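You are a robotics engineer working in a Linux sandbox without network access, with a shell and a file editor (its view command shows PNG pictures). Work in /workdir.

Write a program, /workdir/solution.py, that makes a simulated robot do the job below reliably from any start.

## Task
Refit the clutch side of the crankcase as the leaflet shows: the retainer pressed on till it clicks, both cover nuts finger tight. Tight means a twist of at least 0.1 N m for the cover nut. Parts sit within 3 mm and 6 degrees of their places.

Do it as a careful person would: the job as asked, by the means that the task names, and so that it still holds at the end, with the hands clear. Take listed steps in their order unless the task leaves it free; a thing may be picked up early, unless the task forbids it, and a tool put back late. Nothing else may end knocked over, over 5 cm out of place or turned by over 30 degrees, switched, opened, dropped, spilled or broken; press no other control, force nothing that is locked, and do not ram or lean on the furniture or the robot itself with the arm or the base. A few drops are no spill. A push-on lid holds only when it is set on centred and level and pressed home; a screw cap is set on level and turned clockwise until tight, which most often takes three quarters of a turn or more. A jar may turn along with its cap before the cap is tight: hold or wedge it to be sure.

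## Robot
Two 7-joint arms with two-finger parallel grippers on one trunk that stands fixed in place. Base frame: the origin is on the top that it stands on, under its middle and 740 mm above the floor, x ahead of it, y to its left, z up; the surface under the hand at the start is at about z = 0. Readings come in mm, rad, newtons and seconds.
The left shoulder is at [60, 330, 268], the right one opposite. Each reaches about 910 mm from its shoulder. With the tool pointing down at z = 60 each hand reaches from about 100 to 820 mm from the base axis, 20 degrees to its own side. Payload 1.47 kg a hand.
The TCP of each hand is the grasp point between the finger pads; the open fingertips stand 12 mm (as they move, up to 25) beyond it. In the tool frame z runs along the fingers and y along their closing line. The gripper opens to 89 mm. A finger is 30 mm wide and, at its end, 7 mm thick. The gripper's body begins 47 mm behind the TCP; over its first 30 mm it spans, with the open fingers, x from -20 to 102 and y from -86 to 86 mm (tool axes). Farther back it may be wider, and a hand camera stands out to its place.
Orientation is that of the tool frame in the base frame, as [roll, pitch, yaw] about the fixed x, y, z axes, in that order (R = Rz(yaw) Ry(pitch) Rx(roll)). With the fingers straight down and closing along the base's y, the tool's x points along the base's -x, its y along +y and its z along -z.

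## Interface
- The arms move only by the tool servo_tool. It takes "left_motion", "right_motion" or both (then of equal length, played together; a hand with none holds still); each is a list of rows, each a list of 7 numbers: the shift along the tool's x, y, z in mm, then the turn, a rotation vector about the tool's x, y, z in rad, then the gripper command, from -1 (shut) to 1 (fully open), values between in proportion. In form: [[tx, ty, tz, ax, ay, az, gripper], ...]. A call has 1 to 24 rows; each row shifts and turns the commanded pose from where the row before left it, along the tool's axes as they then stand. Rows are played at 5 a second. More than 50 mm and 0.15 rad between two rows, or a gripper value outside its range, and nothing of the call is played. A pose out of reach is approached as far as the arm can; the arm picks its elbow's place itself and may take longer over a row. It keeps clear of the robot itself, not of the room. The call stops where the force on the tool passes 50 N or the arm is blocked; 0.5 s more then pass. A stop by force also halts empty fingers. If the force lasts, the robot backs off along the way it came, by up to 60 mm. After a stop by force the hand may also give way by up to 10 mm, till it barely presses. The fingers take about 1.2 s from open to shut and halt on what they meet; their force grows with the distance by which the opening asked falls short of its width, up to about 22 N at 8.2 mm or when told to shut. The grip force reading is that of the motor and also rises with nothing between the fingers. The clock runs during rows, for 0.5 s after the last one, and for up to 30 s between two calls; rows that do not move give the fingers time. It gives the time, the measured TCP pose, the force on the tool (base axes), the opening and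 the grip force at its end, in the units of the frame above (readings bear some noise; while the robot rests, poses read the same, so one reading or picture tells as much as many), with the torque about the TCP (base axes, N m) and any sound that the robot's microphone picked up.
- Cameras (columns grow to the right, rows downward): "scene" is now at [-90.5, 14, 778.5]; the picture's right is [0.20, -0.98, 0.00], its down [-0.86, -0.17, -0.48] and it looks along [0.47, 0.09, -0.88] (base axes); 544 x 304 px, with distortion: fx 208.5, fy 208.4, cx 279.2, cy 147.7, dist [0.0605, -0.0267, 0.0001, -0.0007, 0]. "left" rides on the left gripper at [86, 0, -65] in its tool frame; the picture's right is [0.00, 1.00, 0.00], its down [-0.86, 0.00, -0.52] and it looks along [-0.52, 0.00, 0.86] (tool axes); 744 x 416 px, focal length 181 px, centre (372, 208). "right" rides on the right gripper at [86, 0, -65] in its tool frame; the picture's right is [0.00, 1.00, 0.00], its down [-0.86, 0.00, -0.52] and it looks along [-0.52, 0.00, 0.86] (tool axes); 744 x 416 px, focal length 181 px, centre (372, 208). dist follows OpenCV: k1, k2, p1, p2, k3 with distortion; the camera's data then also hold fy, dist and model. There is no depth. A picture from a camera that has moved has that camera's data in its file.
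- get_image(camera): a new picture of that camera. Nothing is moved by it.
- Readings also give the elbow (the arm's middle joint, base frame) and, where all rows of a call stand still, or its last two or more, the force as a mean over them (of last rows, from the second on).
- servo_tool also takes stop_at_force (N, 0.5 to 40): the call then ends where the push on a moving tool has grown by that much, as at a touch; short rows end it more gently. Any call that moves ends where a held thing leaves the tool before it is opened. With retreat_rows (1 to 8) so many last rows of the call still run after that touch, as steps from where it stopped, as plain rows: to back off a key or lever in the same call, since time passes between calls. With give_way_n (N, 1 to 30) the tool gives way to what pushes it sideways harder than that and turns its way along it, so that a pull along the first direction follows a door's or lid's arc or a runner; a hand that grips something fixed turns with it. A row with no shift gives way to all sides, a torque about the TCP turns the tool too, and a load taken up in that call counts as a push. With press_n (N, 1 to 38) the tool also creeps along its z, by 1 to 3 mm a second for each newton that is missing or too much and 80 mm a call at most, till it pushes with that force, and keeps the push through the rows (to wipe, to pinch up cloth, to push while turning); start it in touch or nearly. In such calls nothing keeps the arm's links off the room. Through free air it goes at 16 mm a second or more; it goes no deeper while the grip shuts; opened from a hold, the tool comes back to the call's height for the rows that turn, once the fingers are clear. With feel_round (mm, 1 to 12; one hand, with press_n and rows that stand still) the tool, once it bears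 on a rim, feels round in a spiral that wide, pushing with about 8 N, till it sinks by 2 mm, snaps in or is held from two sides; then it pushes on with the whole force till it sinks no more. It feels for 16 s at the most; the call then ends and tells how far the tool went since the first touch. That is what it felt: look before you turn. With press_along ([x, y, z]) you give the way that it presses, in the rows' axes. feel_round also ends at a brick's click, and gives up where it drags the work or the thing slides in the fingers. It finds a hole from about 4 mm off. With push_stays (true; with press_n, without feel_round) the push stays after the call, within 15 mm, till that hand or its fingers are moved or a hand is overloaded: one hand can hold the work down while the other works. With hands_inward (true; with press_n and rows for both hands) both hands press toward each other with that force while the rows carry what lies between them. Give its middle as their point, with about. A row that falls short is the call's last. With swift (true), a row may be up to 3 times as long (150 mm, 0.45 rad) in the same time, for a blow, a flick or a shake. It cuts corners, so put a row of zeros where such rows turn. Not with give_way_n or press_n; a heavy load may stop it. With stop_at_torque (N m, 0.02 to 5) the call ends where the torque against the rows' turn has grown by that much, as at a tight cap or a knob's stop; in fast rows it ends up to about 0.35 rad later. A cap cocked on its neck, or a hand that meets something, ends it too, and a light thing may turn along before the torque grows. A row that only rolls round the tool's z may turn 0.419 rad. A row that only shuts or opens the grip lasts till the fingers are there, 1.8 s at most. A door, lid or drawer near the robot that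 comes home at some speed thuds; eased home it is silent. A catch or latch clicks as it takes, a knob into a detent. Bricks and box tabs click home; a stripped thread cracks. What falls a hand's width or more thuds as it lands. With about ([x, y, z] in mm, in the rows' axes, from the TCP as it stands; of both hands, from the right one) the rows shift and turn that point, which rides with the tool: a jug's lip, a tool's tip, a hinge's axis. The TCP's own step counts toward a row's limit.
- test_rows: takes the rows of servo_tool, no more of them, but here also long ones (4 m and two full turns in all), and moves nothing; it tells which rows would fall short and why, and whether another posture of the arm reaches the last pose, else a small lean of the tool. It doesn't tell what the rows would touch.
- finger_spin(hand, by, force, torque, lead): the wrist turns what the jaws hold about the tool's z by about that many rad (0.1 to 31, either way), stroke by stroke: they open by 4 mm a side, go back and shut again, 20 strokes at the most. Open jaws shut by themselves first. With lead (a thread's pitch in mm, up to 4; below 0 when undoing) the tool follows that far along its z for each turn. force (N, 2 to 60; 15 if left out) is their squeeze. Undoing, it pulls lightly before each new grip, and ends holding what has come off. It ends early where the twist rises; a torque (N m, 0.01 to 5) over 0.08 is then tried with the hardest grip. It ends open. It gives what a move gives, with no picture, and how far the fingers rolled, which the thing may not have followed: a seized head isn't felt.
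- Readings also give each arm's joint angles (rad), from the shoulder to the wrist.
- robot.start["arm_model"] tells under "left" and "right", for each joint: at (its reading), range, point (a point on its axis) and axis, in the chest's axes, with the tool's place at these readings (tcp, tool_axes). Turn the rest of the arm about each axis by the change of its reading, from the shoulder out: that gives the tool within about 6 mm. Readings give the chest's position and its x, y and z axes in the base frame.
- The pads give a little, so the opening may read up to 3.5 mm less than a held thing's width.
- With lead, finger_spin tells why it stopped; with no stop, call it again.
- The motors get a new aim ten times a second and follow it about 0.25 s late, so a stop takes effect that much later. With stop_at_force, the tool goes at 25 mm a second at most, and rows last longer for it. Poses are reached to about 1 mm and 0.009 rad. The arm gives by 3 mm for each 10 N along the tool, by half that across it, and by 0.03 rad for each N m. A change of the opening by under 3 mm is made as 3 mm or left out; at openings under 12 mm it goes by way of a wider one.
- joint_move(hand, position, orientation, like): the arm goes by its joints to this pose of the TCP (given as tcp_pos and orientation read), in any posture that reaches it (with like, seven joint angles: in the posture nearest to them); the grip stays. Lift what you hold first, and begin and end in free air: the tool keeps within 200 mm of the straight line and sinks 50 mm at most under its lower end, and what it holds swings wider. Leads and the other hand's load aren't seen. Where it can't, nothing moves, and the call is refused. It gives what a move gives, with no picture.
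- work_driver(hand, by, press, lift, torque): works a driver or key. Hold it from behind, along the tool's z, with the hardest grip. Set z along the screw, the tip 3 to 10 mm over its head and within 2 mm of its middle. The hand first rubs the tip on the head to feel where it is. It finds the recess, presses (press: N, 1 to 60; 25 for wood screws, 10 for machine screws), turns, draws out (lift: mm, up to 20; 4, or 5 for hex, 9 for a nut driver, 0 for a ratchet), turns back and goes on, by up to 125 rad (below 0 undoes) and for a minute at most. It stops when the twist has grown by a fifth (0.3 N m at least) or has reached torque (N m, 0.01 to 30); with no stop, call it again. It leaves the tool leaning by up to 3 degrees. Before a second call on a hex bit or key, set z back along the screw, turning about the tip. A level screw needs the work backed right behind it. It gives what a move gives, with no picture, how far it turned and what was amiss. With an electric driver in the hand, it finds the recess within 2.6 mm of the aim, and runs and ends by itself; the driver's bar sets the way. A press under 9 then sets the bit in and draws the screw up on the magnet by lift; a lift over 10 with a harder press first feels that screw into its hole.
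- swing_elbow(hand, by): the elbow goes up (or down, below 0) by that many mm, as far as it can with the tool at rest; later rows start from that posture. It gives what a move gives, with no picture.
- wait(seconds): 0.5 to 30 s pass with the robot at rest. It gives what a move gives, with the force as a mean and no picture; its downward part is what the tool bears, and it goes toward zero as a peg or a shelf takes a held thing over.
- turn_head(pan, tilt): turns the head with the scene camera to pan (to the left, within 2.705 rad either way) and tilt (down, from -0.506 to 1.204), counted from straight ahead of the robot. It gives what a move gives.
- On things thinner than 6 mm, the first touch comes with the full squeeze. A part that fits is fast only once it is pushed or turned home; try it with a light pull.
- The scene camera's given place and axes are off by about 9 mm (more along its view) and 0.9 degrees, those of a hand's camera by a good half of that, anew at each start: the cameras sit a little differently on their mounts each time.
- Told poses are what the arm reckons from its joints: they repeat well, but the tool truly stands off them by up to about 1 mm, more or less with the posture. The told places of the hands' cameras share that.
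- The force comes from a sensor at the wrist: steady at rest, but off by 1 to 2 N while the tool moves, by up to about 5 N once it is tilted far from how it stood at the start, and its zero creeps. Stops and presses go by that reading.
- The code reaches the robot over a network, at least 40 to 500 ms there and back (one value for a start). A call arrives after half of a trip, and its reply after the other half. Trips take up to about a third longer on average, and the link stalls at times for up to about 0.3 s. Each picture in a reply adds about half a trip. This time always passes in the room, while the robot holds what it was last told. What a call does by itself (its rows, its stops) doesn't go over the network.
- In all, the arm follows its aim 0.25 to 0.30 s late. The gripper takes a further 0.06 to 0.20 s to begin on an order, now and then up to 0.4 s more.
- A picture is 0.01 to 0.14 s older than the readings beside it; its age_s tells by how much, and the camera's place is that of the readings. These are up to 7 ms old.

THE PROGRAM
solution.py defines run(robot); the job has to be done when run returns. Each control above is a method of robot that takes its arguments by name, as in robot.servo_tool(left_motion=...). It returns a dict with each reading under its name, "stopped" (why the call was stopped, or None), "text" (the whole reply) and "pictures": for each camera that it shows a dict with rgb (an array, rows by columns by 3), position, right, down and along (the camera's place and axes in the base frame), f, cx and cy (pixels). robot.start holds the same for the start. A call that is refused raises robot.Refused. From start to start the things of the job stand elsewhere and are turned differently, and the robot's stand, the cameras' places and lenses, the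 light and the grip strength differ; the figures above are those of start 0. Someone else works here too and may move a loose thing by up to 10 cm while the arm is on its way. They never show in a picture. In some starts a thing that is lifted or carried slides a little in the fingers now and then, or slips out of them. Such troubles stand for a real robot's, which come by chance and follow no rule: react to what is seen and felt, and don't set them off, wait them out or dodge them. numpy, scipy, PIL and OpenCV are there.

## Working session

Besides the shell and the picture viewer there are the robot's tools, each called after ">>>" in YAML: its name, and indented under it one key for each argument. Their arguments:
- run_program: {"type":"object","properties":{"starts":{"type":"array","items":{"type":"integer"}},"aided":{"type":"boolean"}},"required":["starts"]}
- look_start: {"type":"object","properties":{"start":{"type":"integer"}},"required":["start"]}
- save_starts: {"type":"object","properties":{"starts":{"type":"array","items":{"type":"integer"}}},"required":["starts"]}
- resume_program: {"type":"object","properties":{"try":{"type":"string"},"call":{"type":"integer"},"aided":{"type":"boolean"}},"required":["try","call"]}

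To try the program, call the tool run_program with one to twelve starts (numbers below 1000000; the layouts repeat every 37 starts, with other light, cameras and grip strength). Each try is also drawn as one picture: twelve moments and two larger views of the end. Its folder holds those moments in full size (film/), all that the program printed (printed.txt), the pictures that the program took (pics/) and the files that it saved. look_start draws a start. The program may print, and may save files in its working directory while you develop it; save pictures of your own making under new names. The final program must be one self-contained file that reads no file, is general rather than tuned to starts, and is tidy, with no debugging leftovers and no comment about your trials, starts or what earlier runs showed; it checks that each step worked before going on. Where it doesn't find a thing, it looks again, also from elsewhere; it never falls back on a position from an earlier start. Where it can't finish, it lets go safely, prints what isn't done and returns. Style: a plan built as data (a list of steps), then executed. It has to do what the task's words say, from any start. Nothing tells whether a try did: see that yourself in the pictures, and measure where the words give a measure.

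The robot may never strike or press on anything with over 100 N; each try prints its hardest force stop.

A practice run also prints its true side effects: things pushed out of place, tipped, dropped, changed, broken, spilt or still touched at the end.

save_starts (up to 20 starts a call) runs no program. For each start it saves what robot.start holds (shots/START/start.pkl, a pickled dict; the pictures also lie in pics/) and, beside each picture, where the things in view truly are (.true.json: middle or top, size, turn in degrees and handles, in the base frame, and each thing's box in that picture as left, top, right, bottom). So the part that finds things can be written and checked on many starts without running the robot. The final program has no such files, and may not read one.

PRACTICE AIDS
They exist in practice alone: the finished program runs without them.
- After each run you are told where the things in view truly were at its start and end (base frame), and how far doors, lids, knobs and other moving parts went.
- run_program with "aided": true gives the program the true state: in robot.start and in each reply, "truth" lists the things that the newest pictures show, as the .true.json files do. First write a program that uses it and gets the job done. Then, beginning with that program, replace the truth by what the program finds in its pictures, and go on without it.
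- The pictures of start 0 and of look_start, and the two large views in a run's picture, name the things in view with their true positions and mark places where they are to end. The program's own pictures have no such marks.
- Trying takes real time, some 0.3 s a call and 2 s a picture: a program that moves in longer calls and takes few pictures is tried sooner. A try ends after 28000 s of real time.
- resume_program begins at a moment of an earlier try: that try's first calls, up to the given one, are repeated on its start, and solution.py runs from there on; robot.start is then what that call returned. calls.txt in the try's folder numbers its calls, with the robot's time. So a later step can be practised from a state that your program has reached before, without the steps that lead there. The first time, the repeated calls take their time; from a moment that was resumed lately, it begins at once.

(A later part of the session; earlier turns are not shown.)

```bash
cd /workdir/dev; cat p7_find.py p2_shapes.py
```

```text
from p6_look import *
#---
# ---------------------------------------------------------------- the parts

def ramp(value, zero, one):
    return np.clip((value - zero) / (one - zero), 0, 1)


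def steel(tint):
    return ramp(np.hypot(tint[..., 0], tint[..., 1] + 0.02), 0.18, 0.06) * ramp(tint[..., 2], -0.9, -0.5)


def white(tint):
    return steel(tint) * ramp(tint[..., 2], -0.6, -0.2)


def black(tint):
    return ramp(tint[..., 2], -0.3, -0.7) * ramp(norm(tint[..., :2]), 0.4, 0.2)


def gold(tint):
    return ramp(tint[..., 1] + 0.6 * tint[..., 0], 0.2, 0.45)


def brass(tint):
    return ramp(tint[..., 1] - tint[..., 0], 0.1, 0.4) * ramp(tint[..., 0], -0.6, -0.4) * (1 - 0.7 * wood(tint))


def orange(tint):
    return ramp(tint[..., 0], -0.3, -0.55)


def wood(tint):
    return ramp(np.hypot(tint[..., 0] + 0.18, tint[..., 1] - 0.28), 0.16, 0.07) * ramp(tint[..., 2], -0.5, -0.2)


def ring_of(radius, z, at=(0, 0)):
    return np.c_[polygon(radius, 12, at), np.full(12, z)]


@dataclass(eq=False)
class Part:
    name: str
    shape: Shape
    paint: Callable                          # how well a tint fits it, from 0 to 1
    core: np.ndarray                         # points inside its material
    blot: tuple                              # radii: it fills the first two, not the last two
    period: float                            # the turn after which it looks the same; 0 if round
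    leans: tuple                             # tilts at which it can rest
    width: float                             # between the fingers
    flanks: tuple                            # half length, foot and top of the faces to be gripped
    skirt: tuple = (0, 0)                    # radius and top of a wider foot that is not to be gripped
    closing: tuple = ()                      # the directions that the fingers may close in; all if empty
    reach: float = 9.0                       # how far its middle may be from the middle of its blot
    ends: int = 1                            # 2 if it fits either way up

    def __post_init__(self):
        self.corners = self.shape.corners()
        low, high = self.corners.min(0), self.corners.max(0)
        self.middle, self.size = (low + high) / 2, high - low
        self.small, self.oblong = self.size[0] < 30, self.period > 2
        grid = np.meshgrid(*(np.linspace(a, b, int(b - a) // 20 + 2) for a, b in zip(low, high)))
        self.hull = np.reshape(grid, (3, -1)).T

    def yaws(self):
        count = max(1, round(self.period / min(0.27, 4 / self.size[0] ** 0.8)))
        return np.arange(count) * self.period / count

    def resting(self, spot, turn):
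        """The pose with this attitude that stands on the spot."""
        pose = frame(turn=turn)
        middle = carry(pose, self.middle)
        return shifted(pose, spot - (*middle[:2], carry(pose, self.corners)[:, 2].min()))

    def righting(self, lean):
        """The tool's lean that sets the part level, when it is held at this lean to its axis."""
        return wrap(lean - 0.28, 2 * np.pi / self.ends) + 0.28

    def attitudes(self):
        upright = [frame(turn=UP * yaw) for yaw in self.yaws()]
        leaning = [frame(turn=(*axis, 0)) for lean in self.leans if lean < 3
                   for axis in polygon(lean, 8 if np.sin(lean) < 0.6 else 16)]
        flipped = [pose @ frame(turn=(np.pi, 0, 0)) for pose in upright if np.pi in self.leans]
        return upright, leaning, flipped


BEARING = Part("needle bearing", needle_bearing(), brass, ring_of(7, 13.5), (0, 8, 14, 20),
               0, (0.55, 1.05, np.pi / 2), 15.3, (0, 0, 14), ends=2)
DRUM = Part("clutch drum", clutch_drum(), steel, ring_of(22, 12), (0, 26, 36, 44),
            np.pi / 3, (0.22, 0.55, 0.95, 2.65, np.pi), 60, (0, 0, 14), reach=12)
SPROCKET = Part("rim sprocket", rim_sprocket(), black, ring_of(15.8, 5), (10, 18, 23, 30),
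                np.pi / 3, (0.3, 0.58, 1.05, np.pi / 2), 35.5, (0, 0, 9), ends=2)
RETAINER = Part("retainer", retainer(), gold, np.r_[ring_of(5, 6), ring_of(10, 0.6)], (0, 10, 17, 24),
                0, (0.35, 0.65, 1.2, 2.1, 2.7, np.pi), 16, (0, 1.2, 10), (12.5, 1.2))
PLATE = Part("side plate", side_plate(), white, np.r_[ring_of(13, 1, (-22, 0)), ring_of(13, 1, (22, 0))],
             (0, 22, 54, 62), 2 * np.pi, (0.2, 0.42, 0.7), 50.5, (12, 0, 2), closing=(np.pi / 2,), reach=24)
COVER = Part("cover", sprocket_cover(), orange, np.r_[ring_of(33, 20), ring_of(14, 20, (90, 0))],
             (0, 30, 120, 124), 2 * np.pi, (0.12, 0.26, 0.45), 50.5, (0, 23, 34), (60, 23), (-0.5, -0.25, 0, 0.25, 0.5), 72)
NUT = Part("cover nut", cover_nut(), steel, ring_of(5.3, 11), (0, 8, 14, 20),
           np.pi / 3, (0.35, 0.7, 1.2, 1.7, 2.5, np.pi), 13, (3, 1.2, 12), (8.5, 1.2), tuple(np.arange(3) * np.pi / 3))
PARTS = (COVER, PLATE, DRUM, SPROCKET, RETAINER, BEARING, NUT)       # the plainest to see first


def likeness(part, pose, shots):
    """How well the edges and the colour in the pictures fit the part at this pose."""
    core = carry(pose, part.core)
    paint = [fit for shot in shots for fit in part.paint(shot.tints(core))[shot.open_to(core, part.shape)]]
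    return agreement(part.shape, pose, shots)[0] * min(0.3 + sum(paint) / (len(paint) + 1), 1)


def spun(part, pose, shots):
    """The pose turned about the part's own axis to where it agrees best."""
    poses = [pose @ frame(turn=UP * yaw) for yaw in part.yaws()]
    return pose if part.oblong else best_match(part.shape, poses, shots, [(0, 0, 0)], 0.6)[0][1]


def oddness(part, pose, ground):
    """What speaks against a pose: that it sinks into the ground, leans or is upside down."""
    lowest, tilt = carry(pose, part.corners)[:, 2].min(), tilt_of(pose)
    under = ground.height(carry(pose, part.core))
    sunk = max(np.median(under) - 8 * np.sin(tilt) ** 0.5, under.min()) - lowest - 2
    return 0.03 * max(sunk, 0) + 0.04 * (tilt > 0.01) + 0.07 * (tilt > 2.4)


def places_near(part, spot, ground, reach, step):
    """Where the part's lowest point may be, on the ground or as high as the spot suggests;
    and one of these places that is near the spot and in the open."""
    foot = np.r_[spot[:2], max(spot[2] - part.middle[2], 0)]
    places = foot * (1, 1, 0) + square_of_shifts(reach, step)
    under = ground.height(places[:, None] + np.r_[ring_of(part.size[1] / 2, 0), [(0, 0, 0)]])
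    levels = np.arange(max(foot[2] // 3 - 5, 0), foot[2] // 3 + 7)[:, None, None] * 3
    borne = (np.abs(levels - under - 5) < 7).any(-1) | (np.abs(levels - foot[2]) < 7)[..., 0]
    places, buried = (places + levels * UP)[borne], np.maximum(under - levels, 0).mean(-1)[borne]
    return places, places[np.argmin(norm(places - foot) + 3 * buried)]


def match_part(part, spot, shots, ground, reach):
    """Likeness and pose of the part as it best fits the pictures within reach of the spot."""
    step = max(1.5, reach / 6)
    places, start = places_near(part, spot, ground, reach, step)

    def matches(turns, keep):
        poses = [part.resting(start, turn[:3, :3]) for turn in turns]
        for _, pose in best_match(part.shape, poses, shots, places - start, 0.4 * step, keep):
            tilt = 0.2 if abs(pose[2, 2]) < 0.999 else 0
            pose = refine(part.shape, pose, shots, (5, 5, 4, tilt, tilt, 0.2), (1.5 + 0.5 * step, 2))
            tilt = max(tilt, 0.05 * part.oblong)
            pose = refine(part.shape, spun(part, pose, shots), shots, (3, 3, 3, tilt, tilt, 0.2), (2, 1.5, 1.5))
            yield likeness(part, pose, shots) - oddness(part, pose, ground), pose

    upright, leaning, flipped = part.attitudes()
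    found = list(matches(upright, 2))
    if part.oblong:
        yaws = [heading(pose[:, 0]) + turn for _, pose in found for turn in (0, np.pi)]
        leaning = [frame(turn=UP * yaw) @ lean for yaw in yaws for lean in leaning]
    return max([*found, *matches(leaning, 5), *matches(flipped, 1)], key=lambda match: match[0])


# ---------------------------------------------------------------- the bench from above

def ring_mean(image, inner, outer):
    ticks = np.arange(-(outer // 2), outer // 2 + 1) * CELL
    radius = np.hypot(ticks, ticks[:, None])
    inside = ((inner <= radius) & (radius <= outer)).astype(np.float32)
    return cv2.filter2D(image.astype(np.float32), -1, inside / inside.sum())


class TopView:
    """Pictures fused into one view from above, each spot taken from the nearest ones."""

    def __init__(self, case, ground, green, shots):
        grid = np.meshgrid(np.arange(-620, 660, CELL), np.arange(-400, 400, CELL), [0.0], indexing="ij")
        self.points, self.shots = carry(case, np.concatenate(grid, -1)), shots
        self.points[..., 2] = ground.height(self.points)
        points = self.points + 9 * UP
        coarse, total, weights = points[2::4, 2::4], np.zeros(points.shape), np.full(points.shape[:2], 1e-9)
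        for shot in shots:
            free = shot.open_to(coarse.reshape(-1, 3)).reshape(coarse.shape[:2])
            weight = ndimage.binary_erosion(free) * (250 / norm(coarse - shot.camera[:3, 3])) ** 8
            weight = cv2.resize(weight.astype(np.float32), points.shape[1::-1])
            total += shot.tints(points) * weight[..., None]
            weights += weight
        self.seen = weights > 1e-4
        self.tint = np.where(self.seen[..., None], total / weights[..., None], green).astype(np.float32)
        self.green = self.seen & (norm(self.tint[..., :2] - green[:2]) < 0.06)
        levels = np.clip(self.tint * (250, 250, 90) + 128, 0, 255).astype(np.uint8)
        self.odd = ramp(norm(levels.astype(np.float32) - cv2.medianBlur(levels, 21)), 6, 50)
        bare, mat = np.argwhere(ndimage.binary_opening(self.green, np.ones((5, 5)))), 0 * levels[..., 0]
        if len(bare):
            cv2.fillConvexPoly(mat, cv2.convexHull(bare[:, ::-1]), 1)
        self.on_bench = ndimage.binary_erosion(mat, iterations=3)

    def boards(self):
        """The outlines of the wooden boards."""
        wooden = ndimage.binary_opening((wood(self.tint) > 0.5) & self.on_bench, np.ones((3, 3)))
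        labels, count = ndimage.label(ndimage.binary_closing(wooden, np.ones((3, 3))))
        patches = [self.points[labels == k + 1][:, :2] for k in range(count)]
        return [cv2.boxPoints(cv2.minAreaRect(patch.astype(np.float32))) for patch in patches if len(patch) > 500]

    def spots(self, part, taken, ground):
        """Where the colours suggest that the part lies, the likeliest first."""
        paint = part.paint(self.tint) * (self.odd if part.small else 1)
        merit = ring_mean(paint, *part.blot[:2]) - ring_mean(paint, *part.blot[2:])
        floor = ground.height(self.points, 0)
        merit *= self.on_bench & self.seen & (taken.height(self.points, 0) < floor + 4)
        merit *= np.where(floor > 12, 0.4, 1)
        peaks = (merit == ndimage.maximum_filter(merit, part.blot[1] + 3)) & (merit > 0.08)
        return sorted(zip(merit[peaks], self.points[peaks]), key=lambda spot: -spot[0])

    def match(self, part, spot, ground, reach):
        shots = [shot for shot in self.shots if shot.open_to(spot[None] + 10 * UP)[0]]
        shots = sorted(shots, key=lambda shot: norm(shot.camera[:3, 3] - spot))[:3]
        return match_part(part, spot, shots, ground, reach)

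    def sightings(self, part, spots, ground):
        """Poses at which the part may lie near these spots, the likeliest first."""
        found = []
        for merit, spot in spots:
            score, pose = self.match(part, spot, ground, part.reach)
            found.append((merit ** 2 * score, pose))
        return [pose for rank, pose in sorted(found, key=lambda match: -match[0]) if rank > 0.002]

    def comb(self, part, around, radius, ground):
        """The best match in each tile that is not bare bench, from a spot outward."""
        reach = max(part.reach, 12)
        cells = int(2 * reach / CELL)
        cluttered = ndimage.uniform_filter(np.float32(self.on_bench & self.seen & ~self.green), cells) > 0.08
        spots = self.points[::cells, ::cells][cluttered[::cells, ::cells]]
        away = norm((spots - around)[:, :2])
        for spot in spots[np.argsort(away)[:(away < radius).sum()]]:
            heights = ground.height(spot + square_of_shifts(reach, 3))
            while len(heights) > 8:
                level = heights.min()
                heights = heights[heights > level + 20]
                yield self.match(part, np.r_[spot[:2], level + 5 + part.middle[2]], ground, reach)
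from p1_geom import *
#---
# Shades of an edge: the outline's inside is DARK or LIGHT against its outside. Twice that
# marks an edge that shows only against the background, not against its own side face.
DARK, LIGHT = 1, -1
STUDS = (70.0, 110.0)
BASE_PLATE = mirrored([(180, 70), (-90, 70)])
DECK = mirrored([(145, 36), (36.5, 55.7), (-43, 55.7), (-65.8, 30.8)])
PAD = mirrored([(137.9, 23.6), (48.4, 30.5)])
LEDGE = mirrored([(-49.9, 28.9), (-64.2, 28.9)])
SLOT = rectangle(57.2, 94.9, 12.1, 15.3)
BOLTS = [(x, y) for x in (-78, 168) for y in (-58, 58)]
COVER_OUTLINE = np.array([(135, -20.1), (135, 20.1), (25.2, 44.2), (-63.1, 50.2),
                          (-63.1, -23.9), (-37.1, -48), (15, -48)])
SIDE_PLATE = mirrored([(44.9, 20), (-43, 28)])
PAGE, PAGE_LEAN = rectangle(-210, 210, 0, 297), np.radians(60)


def crankcase():
    """Origin on the bench under the crankshaft, x toward the studs."""
    shape = Shape(3.5)
    shape.block(BASE_PLATE, 1, 7).outline(BASE_PLATE, 7, 2 * DARK, 2).outline(BASE_PLATE, 1, DARK, 2)
    shape.block(DECK, 7, 50.7).outline(DECK, 50.7, 2 * LIGHT, 10)
    shape.block(PAD, 51, 69.3).outline(PAD, 69.3, gap=6)
    shape.block(LEDGE, 51, 70.8).outline(LEDGE, 70.8, gap=2)
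    shape.outline(SLOT, 70.1, DARK, 0.5)
    for at in BOLTS:
        shape.circle(8.1, 9.2, at, LIGHT, 14)
    for at in ((-45, -42), (-45, 44), (42, -44), (42, 45)):
        shape.circle(3.3, 54.8, at, DARK, 12)
    for start in np.arange(3) * 2 * np.pi / 3:
        shape.circle(26.8, 63.2, dark=DARK, count=14, arc=(start + 0.25, start + 1.84))
        shape.circle(16.7, 63.6, dark=DARK, count=7, arc=(start + 0.4, start + 1.7))
    shape.rod(26.7, 51, 63.2, flanks=False).rod(5.9, 66, 79).rod(3.8, 79, 84.2, flanks=False)
    for x in STUDS:
        shape.rod(3.6, 72, 84, (x, 0)).rod(3.9, 87, 102.5, (x, 0))
    return shape


def crankcase_bulk():
    """All of the crankcase that a finger could meet."""
    shape = Shape(1).block(BASE_PLATE, 0, 8).block((DECK - (40, 0)) * (1.01, 1.04) + (40, 0), 8, 52)
    shape.block(PAD, 52, 70).block(LEDGE, 52, 72).block(rectangle(79, 104, -61, -40), 15, 43)
    for at in BOLTS:
        shape.rod(8, 8, 14, at, False)
    for x in STUDS:
        shape.rod(4, 70, 103, (x, 0), False)
    return shape.rod(27, 52, 63, flanks=False).rod(12, 52, 66, flanks=False).rod(6, 66, 85, flanks=False)


def leaflet_bulk():
    """Origin under the middle of the page's lower edge, y toward the back."""
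    shape = Shape(1)
    for front in np.arange(0, 150, 6.0):
        shape.block(rectangle(-211, 211, front - 2, 195), 0, min(8 + (front + 6) * np.tan(PAGE_LEAN), 266))
    return shape


def needle_bearing():
    shape = Shape(1.4).rod(7.6, 0, 13.9)
    return shape.circle(7.85, 13.8, dark=LIGHT).circle(6.1, 13.8, dark=DARK).circle(7.8, 0).circle(5.95, 0)


def clutch_drum():
    shape = Shape(2.0).rod(29.9, 0, 13.8).circle(28.9, 13.8).circle(29.9, 0, dark=DARK)
    shape.rod(10.3, 13.8, 25, flanks=False).circle(8.2, 25, dark=DARK, count=30)
    for angle in np.arange(6) * np.pi / 3:
        spline = carry(frame(turn=UP * angle), [(10.9, -0.8, 0), (12.7, -0.8, 0), (12.7, 0.8, 0), (10.9, 0.8, 0)])
        shape.circle(10.4, 25, dark=LIGHT, count=4, arc=(angle + 0.25, angle + 0.8))
        for a, b in zip(spline[:-1, :2], spline[1:, :2]):
            shape.line(a, b, 25, LIGHT)
    return shape


def rim_sprocket():
    shape = Shape(1.6).rod(18, 0, 8.8, solid=False).circle(18, 8.3, dark=2 * DARK).circle(18, 1, dark=DARK)
    for angle in np.arange(6) * np.pi / 3:
        turn = frame(turn=UP * angle)[:2, :2].T
        bore = np.array([(13.3, -2.9), (13.3, 2.9), (11.7, 2.6), (8.1, 8.8), (9.2, 10.1)]) @ turn
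        shape.block(np.array([(13.3, -2.9), (17.6, -3.8), (17.6, 3.8), (13.3, 2.9)]) @ turn, 0, 8.5)
        shape.block(np.array([(11.7, 2.6), (17.6, 3.8), (15.6, 9), (12.1, 13.3), (8.1, 8.8)]) @ turn, 0, 8.5)
        for a, b in zip(bore, bore[1:]):
            shape.line(b, a, 8.5, 2 * DARK).line(b, a, 0.2, DARK)
    return shape


def retainer():
    shape = Shape(1.6).rod(12.5, 0, 1.2, flanks=False).circle(12.5, 1.2).circle(4.2, 0, count=20)
    return shape.rod(7.4, 1.2, 9.6).circle(7.1, 9.6).circle(7.5, 1.2)


def side_plate():
    shape = Shape(2.5).block(SIDE_PLATE, 0, 2).outline(SIDE_PLATE, 2, gap=5)
    return shape.circle(4.2, 2, (-20, 0), count=14).circle(4.2, 2, (20, 0), count=14)


def sprocket_cover():
    """Origin under the middle of the boss."""
    shape = Shape(3.5).block(COVER_OUTLINE, 0, 22.5).outline(COVER_OUTLINE, 22.5, gap=5).outline(COVER_OUTLINE, 0, gap=5)
    shape.rod(25.1, 22.5, 33.4, flanks=False).circle(25.1, 33.4).circle(17.8, 34.6, dark=DARK)
    for x in STUDS:
        shape.circle(4.25, 22.5, (x, 0), DARK, 14)
    return shape


def cover_nut():
    head = polygon(7.1, 6, phase=np.pi / 6)
    shape = Shape(1.2).rod(8.3, 0, 1.2, flanks=False).circle(8.3, 1.2, dark=LIGHT)
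    for corner in head:
        shape.post(corner, 3, 10)
    shape.block(head, 1.2, 11.8).outline(head, 11.8, LIGHT, 0.6)
    return shape.circle(3.85, 11.8, dark=DARK).circle(3.85, 0).circle(8.3, 0, count=20)
```

```bash
cd /workdir/dev; cat p3_vision.py p6_look.py
```

```text
from p2_shapes import *
#---
# ---------------------------------------------------------------- pictures

MOUNT = frame((86.1, 0, -64.8), Rotation.from_euler("xyz", (-0.5436, 0, np.pi / 2)).as_matrix())


def tip_reach(opening):
    """How far the fingertips stand beyond the TCP at this opening."""
    return float(np.sqrt(55.0 ** 2 - (opening / 2 - 8.5) ** 2) - 29.6)


def gripper_shape(opening):
    """Fingers, links and body in the tool's frame, as far as the camera sees them."""
    shape, tip, half = Shape(1), tip_reach(opening), opening / 2
    for side in (1, -1):
        for wide, outer, back, front in ((15, 7, 17, 0), (15, 12, 38, 17), (16, 20, 50, 38), (16, 36, 80, 50)):
            y = sorted((side * (half - 0.5), side * (half + outer)))
            shape.block([(wide, y[0]), (wide, y[1]), (-wide, y[1]), (-wide, y[0])], tip - back, tip - front + 0.5)
    return shape.block(mirrored([(20, 60), (-20, 60)]), -150, -44)


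class Shot:
    """A hand camera's picture. `hand.eye` corrects the camera's told place on its mount."""

    def __init__(self, hand, picture, opening):
        self.hand, self.focal = hand, picture["f"]
        self.centre = np.array([picture["cx"], picture["cy"]]) - 0.5
        axes = np.array([picture["right"], picture["down"], picture["along"]]).T
        self.told = frame(picture["position"], Rotation.from_matrix(axes).as_matrix())
        self.tool = self.told @ inverse(MOUNT)
        self.rgb = np.asarray(picture["rgb"], np.float32)
        self.size = np.array(self.rgb.shape[1::-1])
        self.gripper = gripper_shape(opening)
        self.screens = []                    # shapes, with their poses, that may be in the way

    @property
    def camera(self):
        return self.told @ self.hand.eye

    def pixels(self, points, camera=None):
        local = carry(inverse(self.camera if camera is None else camera), points)
        return local[..., :2] / np.maximum(local[..., 2:], 1.0) * self.focal + self.centre

    def tints(self, points):
        """Green against red, green against blue and brightness, as logarithms, less `hand.grey`."""
        pixels = self.pixels(points)
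        light = np.log(sample(self.rgb, pixels.reshape(len(pixels), -1, 2)).reshape(points.shape) + 12)
        return light @ np.array([(-1, 0, 1 / 3), (1, 1, 1 / 3), (0, -1, 1 / 3)], np.float32) - self.hand.grey

    def open_to(self, points, of=None):
        """Which points (of some shape) are in the picture with nothing else in front of them."""
        pixels, eye = self.pixels(points), self.camera[:3, 3]
        free = ((pixels > 3) & (pixels < self.size - 4)).all(-1)
        for shape, pose in [(self.gripper, self.tool)] + self.screens:
            if shape is not of:
                into = inverse(pose)
                free[free] = ~shape.hides(carry(into, points[free]), carry(into, eye))
        return free

    def edges(self, shape, pose):
        """The edges in view: points in the shape's frame, inward normals in the picture, shades."""
        rows = shape.seen_from(carry(inverse(pose), self.camera[:3, 3]))
        rows = rows[self.open_to(carry(pose, rows[:, :3]), shape)]
        along = self.pixels(carry(pose, rows[:, :3] + 0.1 * rows[:, 3:6])) - self.pixels(carry(pose, rows[:, :3]))
        along /= norm(along)[:, None] + 1e-9
        from_above = (self.camera[:3, 3] - carry(pose, rows[:, :3])) @ pose[:3, 2] > 0
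        return rows[:, :3], along[:, ::-1] * (1, -1), np.sign(rows[:, 6]) * from_above

    @lru_cache(maxsize=9)
    def field(self, blur):
        """Per pixel: the direction of the edge there (as a double angle) and the way to the light."""
        smooth = cv2.GaussianBlur(np.sqrt(self.rgb + 8) * 20, (0, 0), 0.6 + 0.2 * blur)
        gx, gy = cv2.Sobel(smooth, -1, 1, 0) / 8, cv2.Sobel(smooth, -1, 0, 1) / 8
        xx, yy, xy = (gx * gx).mean(2), (gy * gy).mean(2), (gx * gy).mean(2)
        power = xx + yy + 16
        field = np.dstack([(xx - yy) / power, 2 * xy / power, gx.mean(2) / power ** 0.5, gy.mean(2) / power ** 0.5])
        return cv2.GaussianBlur(field, (0, 0), blur) if blur else field

    def nearest_edges(self, pixels, normals, shades, span):
        """Offset along each normal to the best edge within `span` pixels, and its strength."""
        steps = np.arange(-span - 1.5, span + 1.6, 0.5)
        line = pixels[:, None] + steps[:, None] * normals[:, None]
        aside = (normals[:, ::-1] * (-0.7, 0.7))[:, None]
        profile = sum(sample(self.rgb, line + k * aside, cv2.INTER_CUBIC) for k in (-1, 0, 1)) / 3
        slope, steps = profile[:, 2:] - profile[:, :-2], steps[1:-1]
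        size = np.sqrt((slope ** 2).mean(2))
        wrong = shades[:, None] * slope.mean(2) > 0.5 * size
        peaks = (size[:, 1:-1] >= size[:, 2:]) & (size[:, 1:-1] > size[:, :-2]) & ~wrong[:, 1:-1]
        merit = peaks * size[:, 1:-1] * np.exp(-(steps[1:-1] / span) ** 2)
        best, row = merit.argmax(1) + 1, np.arange(len(pixels))
        before, peak, after = (size[row, best + k] for k in (-1, 0, 1))
        offset = steps[best] + 0.25 * (before - after) / np.minimum(before - 2 * peak + after, -1e-6)
        return np.clip(offset, -span - 1, span + 1), np.clip((peak - 3) / 14, 0, 1) * (merit.max(1) > 0)


def sample(image, pixels, how=cv2.INTER_LINEAR):
    return cv2.remap(image, np.asarray(pixels, np.float32), None, how)


def agreement(shape, pose, shots, shifts=((0, 0, 0),), blur=0):
    """For each shift of the pose, how well the shape's edges agree with the pictures (up to 1).
    Edges of all directions count alike, so that mere stripes agree with nothing."""
    total, count = np.zeros(len(shifts)), 0.1 * len(shape.edges)
    for shot in shots:
        points, normals, shades = shot.edges(shape, pose)
        if len(points):
            into = inverse(shot.camera)
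            x, y, z = (np.float32(carry(into @ pose, points).T[:, None])
                       + np.float32(into[:3, :3] @ np.transpose(shifts))[..., None])
            scale, (cx, cy) = np.float32(shot.focal) / np.maximum(z, 1), np.float32(shot.centre)
            field = cv2.remap(shot.field(blur), x * scale + cx, y * scale + cy, cv2.INTER_LINEAR)
            (nx, ny), lined = normals.T, np.where(shades != 0, 0.6, 1)[:, None]
            ways = np.c_[nx * nx - ny * ny, 2 * nx * ny]
            weights = np.exp(-1.6 * ways @ ways.mean(0))
            expected = np.c_[lined * ways, -0.4 * shades[:, None] * normals] * (weights / weights.mean())[:, None]
            total += field.reshape(len(shifts), -1) @ np.float32(expected.ravel())
            count += len(points)
    return total / count


def square_of_shifts(half, step):
    ticks = np.arange(-round(half / step), round(half / step) + 1) * step
    return np.array([(x, y, 0.0) for x in ticks for y in ticks])


def best_match(shape, poses, shots, shifts, blur, keep=1):
    """The poses that agree best with the pictures, each at its best shift."""
    found = []
    for pose in poses:
        scores = agreement(shape, pose, shots, shifts, blur)
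        found.append((scores.max(), shifted(pose, shifts[scores.argmax()])))
    return sorted(found, key=lambda match: -match[0])[:keep]


def adjust(shape, shots, place, spread, spans):
    """Least squares on the edges. place(x) gives the shape's pose and the cameras' poses for
    the unknowns x, which are expected to be zero to within `spread`."""
    spread = np.asarray(spread, float)
    free, x = np.flatnonzero(spread), np.zeros(len(spread))
    for span in spans:
        pose, cameras = place(x)
        targets = []
        for k, shot in enumerate(shots):
            points, normals, shades = shot.edges(shape, pose)
            if len(points):
                pixels = shot.pixels(carry(pose, points), cameras[k])
                offset, weight = shot.nearest_edges(pixels, normals, shades, span)
                targets.append((k, points, normals, (pixels * normals).sum(1) + offset, weight))
        if not targets:
            break

        def misses(x):
            pose, cameras = place(x)
            return np.concatenate([(shots[k].pixels(carry(pose, points), cameras[k]) * normals).sum(1) - aim
                                   for k, points, normals, aim, _ in targets])

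        strength, miss = np.concatenate([target[4] for target in targets]), misses(x)
        slopes = np.array([misses(x + 0.01 * spread * (np.arange(len(x)) == k)) - miss for k in free]).T / 0.01
        step = np.zeros(len(free))
        for _ in range(3):
            weight = strength / (1 + ((miss + slopes @ step) / (0.3 * span)) ** 2)
            step = -np.linalg.solve(slopes.T @ (slopes * weight[:, None]) + np.eye(len(free)),
                                    slopes.T @ (weight * miss) + x[free] / spread[free])
        x[free] += step * spread[free]
    return x


def refine(shape, pose, shots, spread, spans=(2.5, 2, 1.5, 1.5)):
    """The pose fitted to the pictures; `spread` bounds its shifts and turns in base axes."""
    cameras = [shot.camera for shot in shots]
    return nudged(pose, adjust(shape, shots, lambda x: (nudged(pose, x), cameras), spread, spans))


# ---------------------------------------------------------------- the crankcase

CASE = crankcase()
PAD_SLOT = Shape(2).block(PAD, 51, 69.3).outline(SLOT, 70.1, DARK, 0.5)


def top_view(shot, xs, ys, z):
    """The picture laid on the level z, and where it shows that level."""
    points = np.dstack(np.meshgrid(xs, ys, indexing="ij") + (np.full((len(xs), len(ys)), z),))
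    pixels = shot.pixels(points)
    return sample(shot.rgb, pixels), ((pixels > 2) & (pixels < shot.size - 3)).all(-1)


def find_crankcase(shot):
    """Score and pose of the best match, tried at each dark disc on grey."""
    xs, ys = np.arange(-100, 900, 3.0), np.arange(-900, 900, 3.0)
    view, seen = top_view(shot, xs, ys, 58.0)
    light = np.log(view.mean(2) + 10)
    grey = np.clip(1 - 3 * np.ptp(view, axis=2) / (view.max(2) + 10), 0, 1) * seen
    radius = 3 * np.hypot(*np.mgrid[-14:15, -14:15])
    disc, ring = ((a < radius) & (radius < b) for a, b in ((8, 24), (33, 43)))

    def mean(image, where):
        return cv2.filter2D(image, -1, where / where.sum())

    merit = (mean(light, ring) - mean(light, disc)) * mean(grey, ring) * mean(grey, disc)
    peaks = np.argwhere(merit == ndimage.maximum_filter(merit, 15))
    found = []
    for i, j in peaks[np.argsort(-merit[tuple(peaks.T)])[:5]]:
        poses = [frame((xs[i], ys[j], 0), UP * yaw) for yaw in np.radians(np.arange(0, 360, 4))]
        pose = best_match(CASE, poses, [shot], square_of_shifts(9, 3), 1.5)[0][1]
        pose = refine(CASE, pose, [shot], (10, 10, 5, 0, 0, 0.1), (3, 2, 1.5))
        found.append((agreement(CASE, pose, [shot])[0], pose))
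    return max(found, key=lambda match: match[0])


def match_crankcase(shot, near):
    """The crankcase as this one picture has it, looked for around where it is expected."""
    poses = [nudged(near, np.r_[0, 0, z, 0, 0, turn]) for z in (-8, 0, 8) for turn in (-0.025, 0, 0.025)]
    pose = best_match(CASE, poses, [shot], square_of_shifts(27, 1.8), 1.0)[0][1]
    return refine(CASE, pose, [shot], (10, 10, 8, 0.02, 0.02, 0.03), (4, 3, 2, 1.5))


def calibrate(hand, near, shots):
    """Fits the camera's place on its mount along with the crankcase, which stands on the bench."""
    near, corners = frame((*near[:2, 3], 0), UP * heading(near[:, 0])), CASE.corners()
    seen = [shot.pixels(carry(match_crankcase(shot, near), corners)) for shot in shots]
    bounds = np.r_[20, 20, 0, 0, 0, 0.05, np.repeat((6, 0.012), 3)]

    def misses(x):
        case, eye = nudged(near, x * bounds), frame(*(x * bounds)[6:].reshape(2, 3))
        off = [shot.pixels(carry(case, corners), shot.told @ eye) - aim for shot, aim in zip(shots, seen)]
        return np.r_[np.ravel(off) / 2, x]

    rough = optimize.least_squares(misses, np.zeros(12), loss="soft_l1").x * bounds

    def place(x):
        eye = frame(*(rough + x[:12])[6:].reshape(2, 3))
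        return nudged(near, rough + x[:12]), [nudged(shot.told, slack) @ eye
                                              for shot, slack in zip(shots, x[12:].reshape(-1, 6))]

    hand.eye = frame(*rough[6:].reshape(2, 3))
    slack = np.tile(np.repeat((0.3, 0.001), 3), len(shots))
    fine = rough + adjust(CASE, shots, place, np.r_[bounds, slack], (3, 2, 1.5, 1.5))[:12]
    hand.eye = frame(*fine[6:].reshape(2, 3))
    return nudged(near, fine)


# ---------------------------------------------------------------- the leaflet

PAGE_EDGES = Shape(8).block(PAGE, -4, 0).outline(PAGE, 0, LIGHT, 3)
ON_STAND = frame((0, 0, 4), (PAGE_LEAN, 0, 0))


def find_leaflet(case, shots):
    """Score and pose of the leaflet, which stands behind the crankcase and faces it."""
    poses = [case @ frame((x, y, 0), UP * yaw) @ ON_STAND for x in range(-320, 400, 80)
             for y in (160, 240, 320) for yaw in np.radians(np.arange(-21, 22, 3))]
    shifts = square_of_shifts(40, 8) @ case[:3, :3].T
    found = []
    for _, pose in best_match(PAGE_EDGES, poses, shots, shifts, 2.5, 4):
        pose = refine(PAGE_EDGES, pose, shots, (10, 10, 1, 0, 0, 0.05), (6, 4, 2))
        found.append((agreement(PAGE_EDGES, pose, shots, blur=1.0)[0], pose @ inverse(ON_STAND)))
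    return max(found, key=lambda match: match[0])


# ---------------------------------------------------------------- the bench

def tints_at(points, shots):
    return np.vstack([shot.tints(points)[shot.open_to(points)] for shot in shots])


def bench_tint(case, shots):
    """The tint of the bench's green top, or None where too little of it is in view."""
    tints = tints_at(carry(case, square_of_shifts(220, 11) * (1.8, 1.2, 0) + (50, 20, 0)), shots)
    if len(tints) < 400:
        return None
    greenest = np.median(tints[np.argsort(-tints[:, :2].min(1))[:len(tints) // 2]], 0)
    return np.median(tints[np.argsort(norm(tints[:, :2] - greenest[:2]))[:len(tints) // 2]], 0)


def grey_tint(case, shots):
    """The tint of the crankcase's grey deck, with the brightness of the bench."""
    deck = carry(case, [(x, y, 50) for x in range(-30, 31, 10) for y in (-42, -36, 36, 42)])
    return np.r_[np.median(tints_at(deck, shots), 0)[:2], bench_tint(case, shots)[2]]


def find_wall(case, shots):
    """A pose on the wall behind the crankcase, where the green of the bench ends."""
    ys = np.arange(200, 900, 5.0)
    points = carry(case, np.dstack(np.meshgrid(np.arange(-600, 800, 5.0), ys, [0.0])))
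    green = np.zeros(points.shape[:2], bool)
    for shot in shots:
        tint = bench_tint(case, [shot])
        if tint is not None:
            alike = norm(shot.tints(points)[..., :2] - tint[:2]) < 0.09
            green |= ndimage.binary_opening(alike, np.ones((5, 9)))
    ends = green.sum(1) < 9
    return case @ frame((0, ys[ends.argmax() if ends.any() else -1], 0))
from p5_room import *
#---
# ---------------------------------------------------------------- where to look from

def camera_at(place, yaw, lean):
    tool = pointing_down((0, 0, 0), yaw, lean)
    return shifted(tool, place - (tool @ MOUNT)[:3, 3])


def look_from(hand, room, poses, costs):
    """A picture from the cheapest of the poses to which the arm can follow the route."""
    opening = None if hand.load else FULL_OPENING
    for k in np.argsort(costs)[:12]:
        if np.isfinite(costs[k]) and hand.can_follow(room.route(hand, poses[k], opening)):
            room.travel(hand, poses[k], opening, rest=2)
            return hand.look()
    return None


def overview(hand, room, spot, height):
    """A picture from high over a spot, or from as near to that as the arm comes."""
    out = (spot - hand.shoulder) * (1, 1, 0)
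    choices = np.array([(by, lean) for by in np.arange(-240, 321, 40) for lean in (0.3, 0, -0.25)])
    poses = np.array([camera_at(spot + by * out / norm(out) + UP * height, heading(out), lean) for by, lean in choices])
    poses[:, 2, 3] += room.lift_for(hand, poses, FULL_OPENING)
    costs = np.abs(choices[:, 0]) / 120 - choices[:, 1] + 2 * hand.strain(poses)
    return look_from(hand, room, poses, np.where(hand.to_arm(poses)[:, 0] > 130, costs, np.inf))


def close_up(hand, room, target, earlier=(), height=115.0):
    """A near picture of a point, from another side than the earlier ones."""
    bearing = heading(target - hand.shoulder)
    poses = np.array([camera_at(target + (back * np.cos(yaw), back * np.sin(yaw), height), yaw, lean)
                      for yaw in bearing + np.radians(np.arange(-140, 141, 20))
                      for lean in (0, 0.3, 0.6, -0.3) for back in (-50, -15, 30, 75, 120, 170)])
    opening = hand.opening if hand.load else FULL_OPENING
    poses[:, 2, 3] += room.lift_for(hand, poses, opening)
    cameras = poses @ MOUNT
    rays = target - cameras[:, :3, 3]
    below = np.arctan2((rays * cameras[:, :3, 1]).sum(1), (rays * cameras[:, :3, 2]).sum(1))
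    sight = target - np.linspace(0.1, 1, 40)[:, None] * rays[:, None]
    cost = (norm(rays) / 60 + hand.strain(poses) + 3 * (room.gap(sight, 1) < 0)
            + norm(poses[:, :3, 3] - hand.pose[:3, 3]) / 900 + norm(poses[:, :3, 0] - hand.pose[:3, 0]) / 8)
    cost[(below < -0.62) | (below > (0.0 if hand.load else 0.45))] = np.inf
    for shot in earlier:
        seen = target - shot.camera[:3, 3]
        cost += 7 * np.maximum(0.7 - norm(rays / norm(rays)[:, None] - seen / norm(seen)), 0)
    return look_from(hand, room, poses, cost)
```

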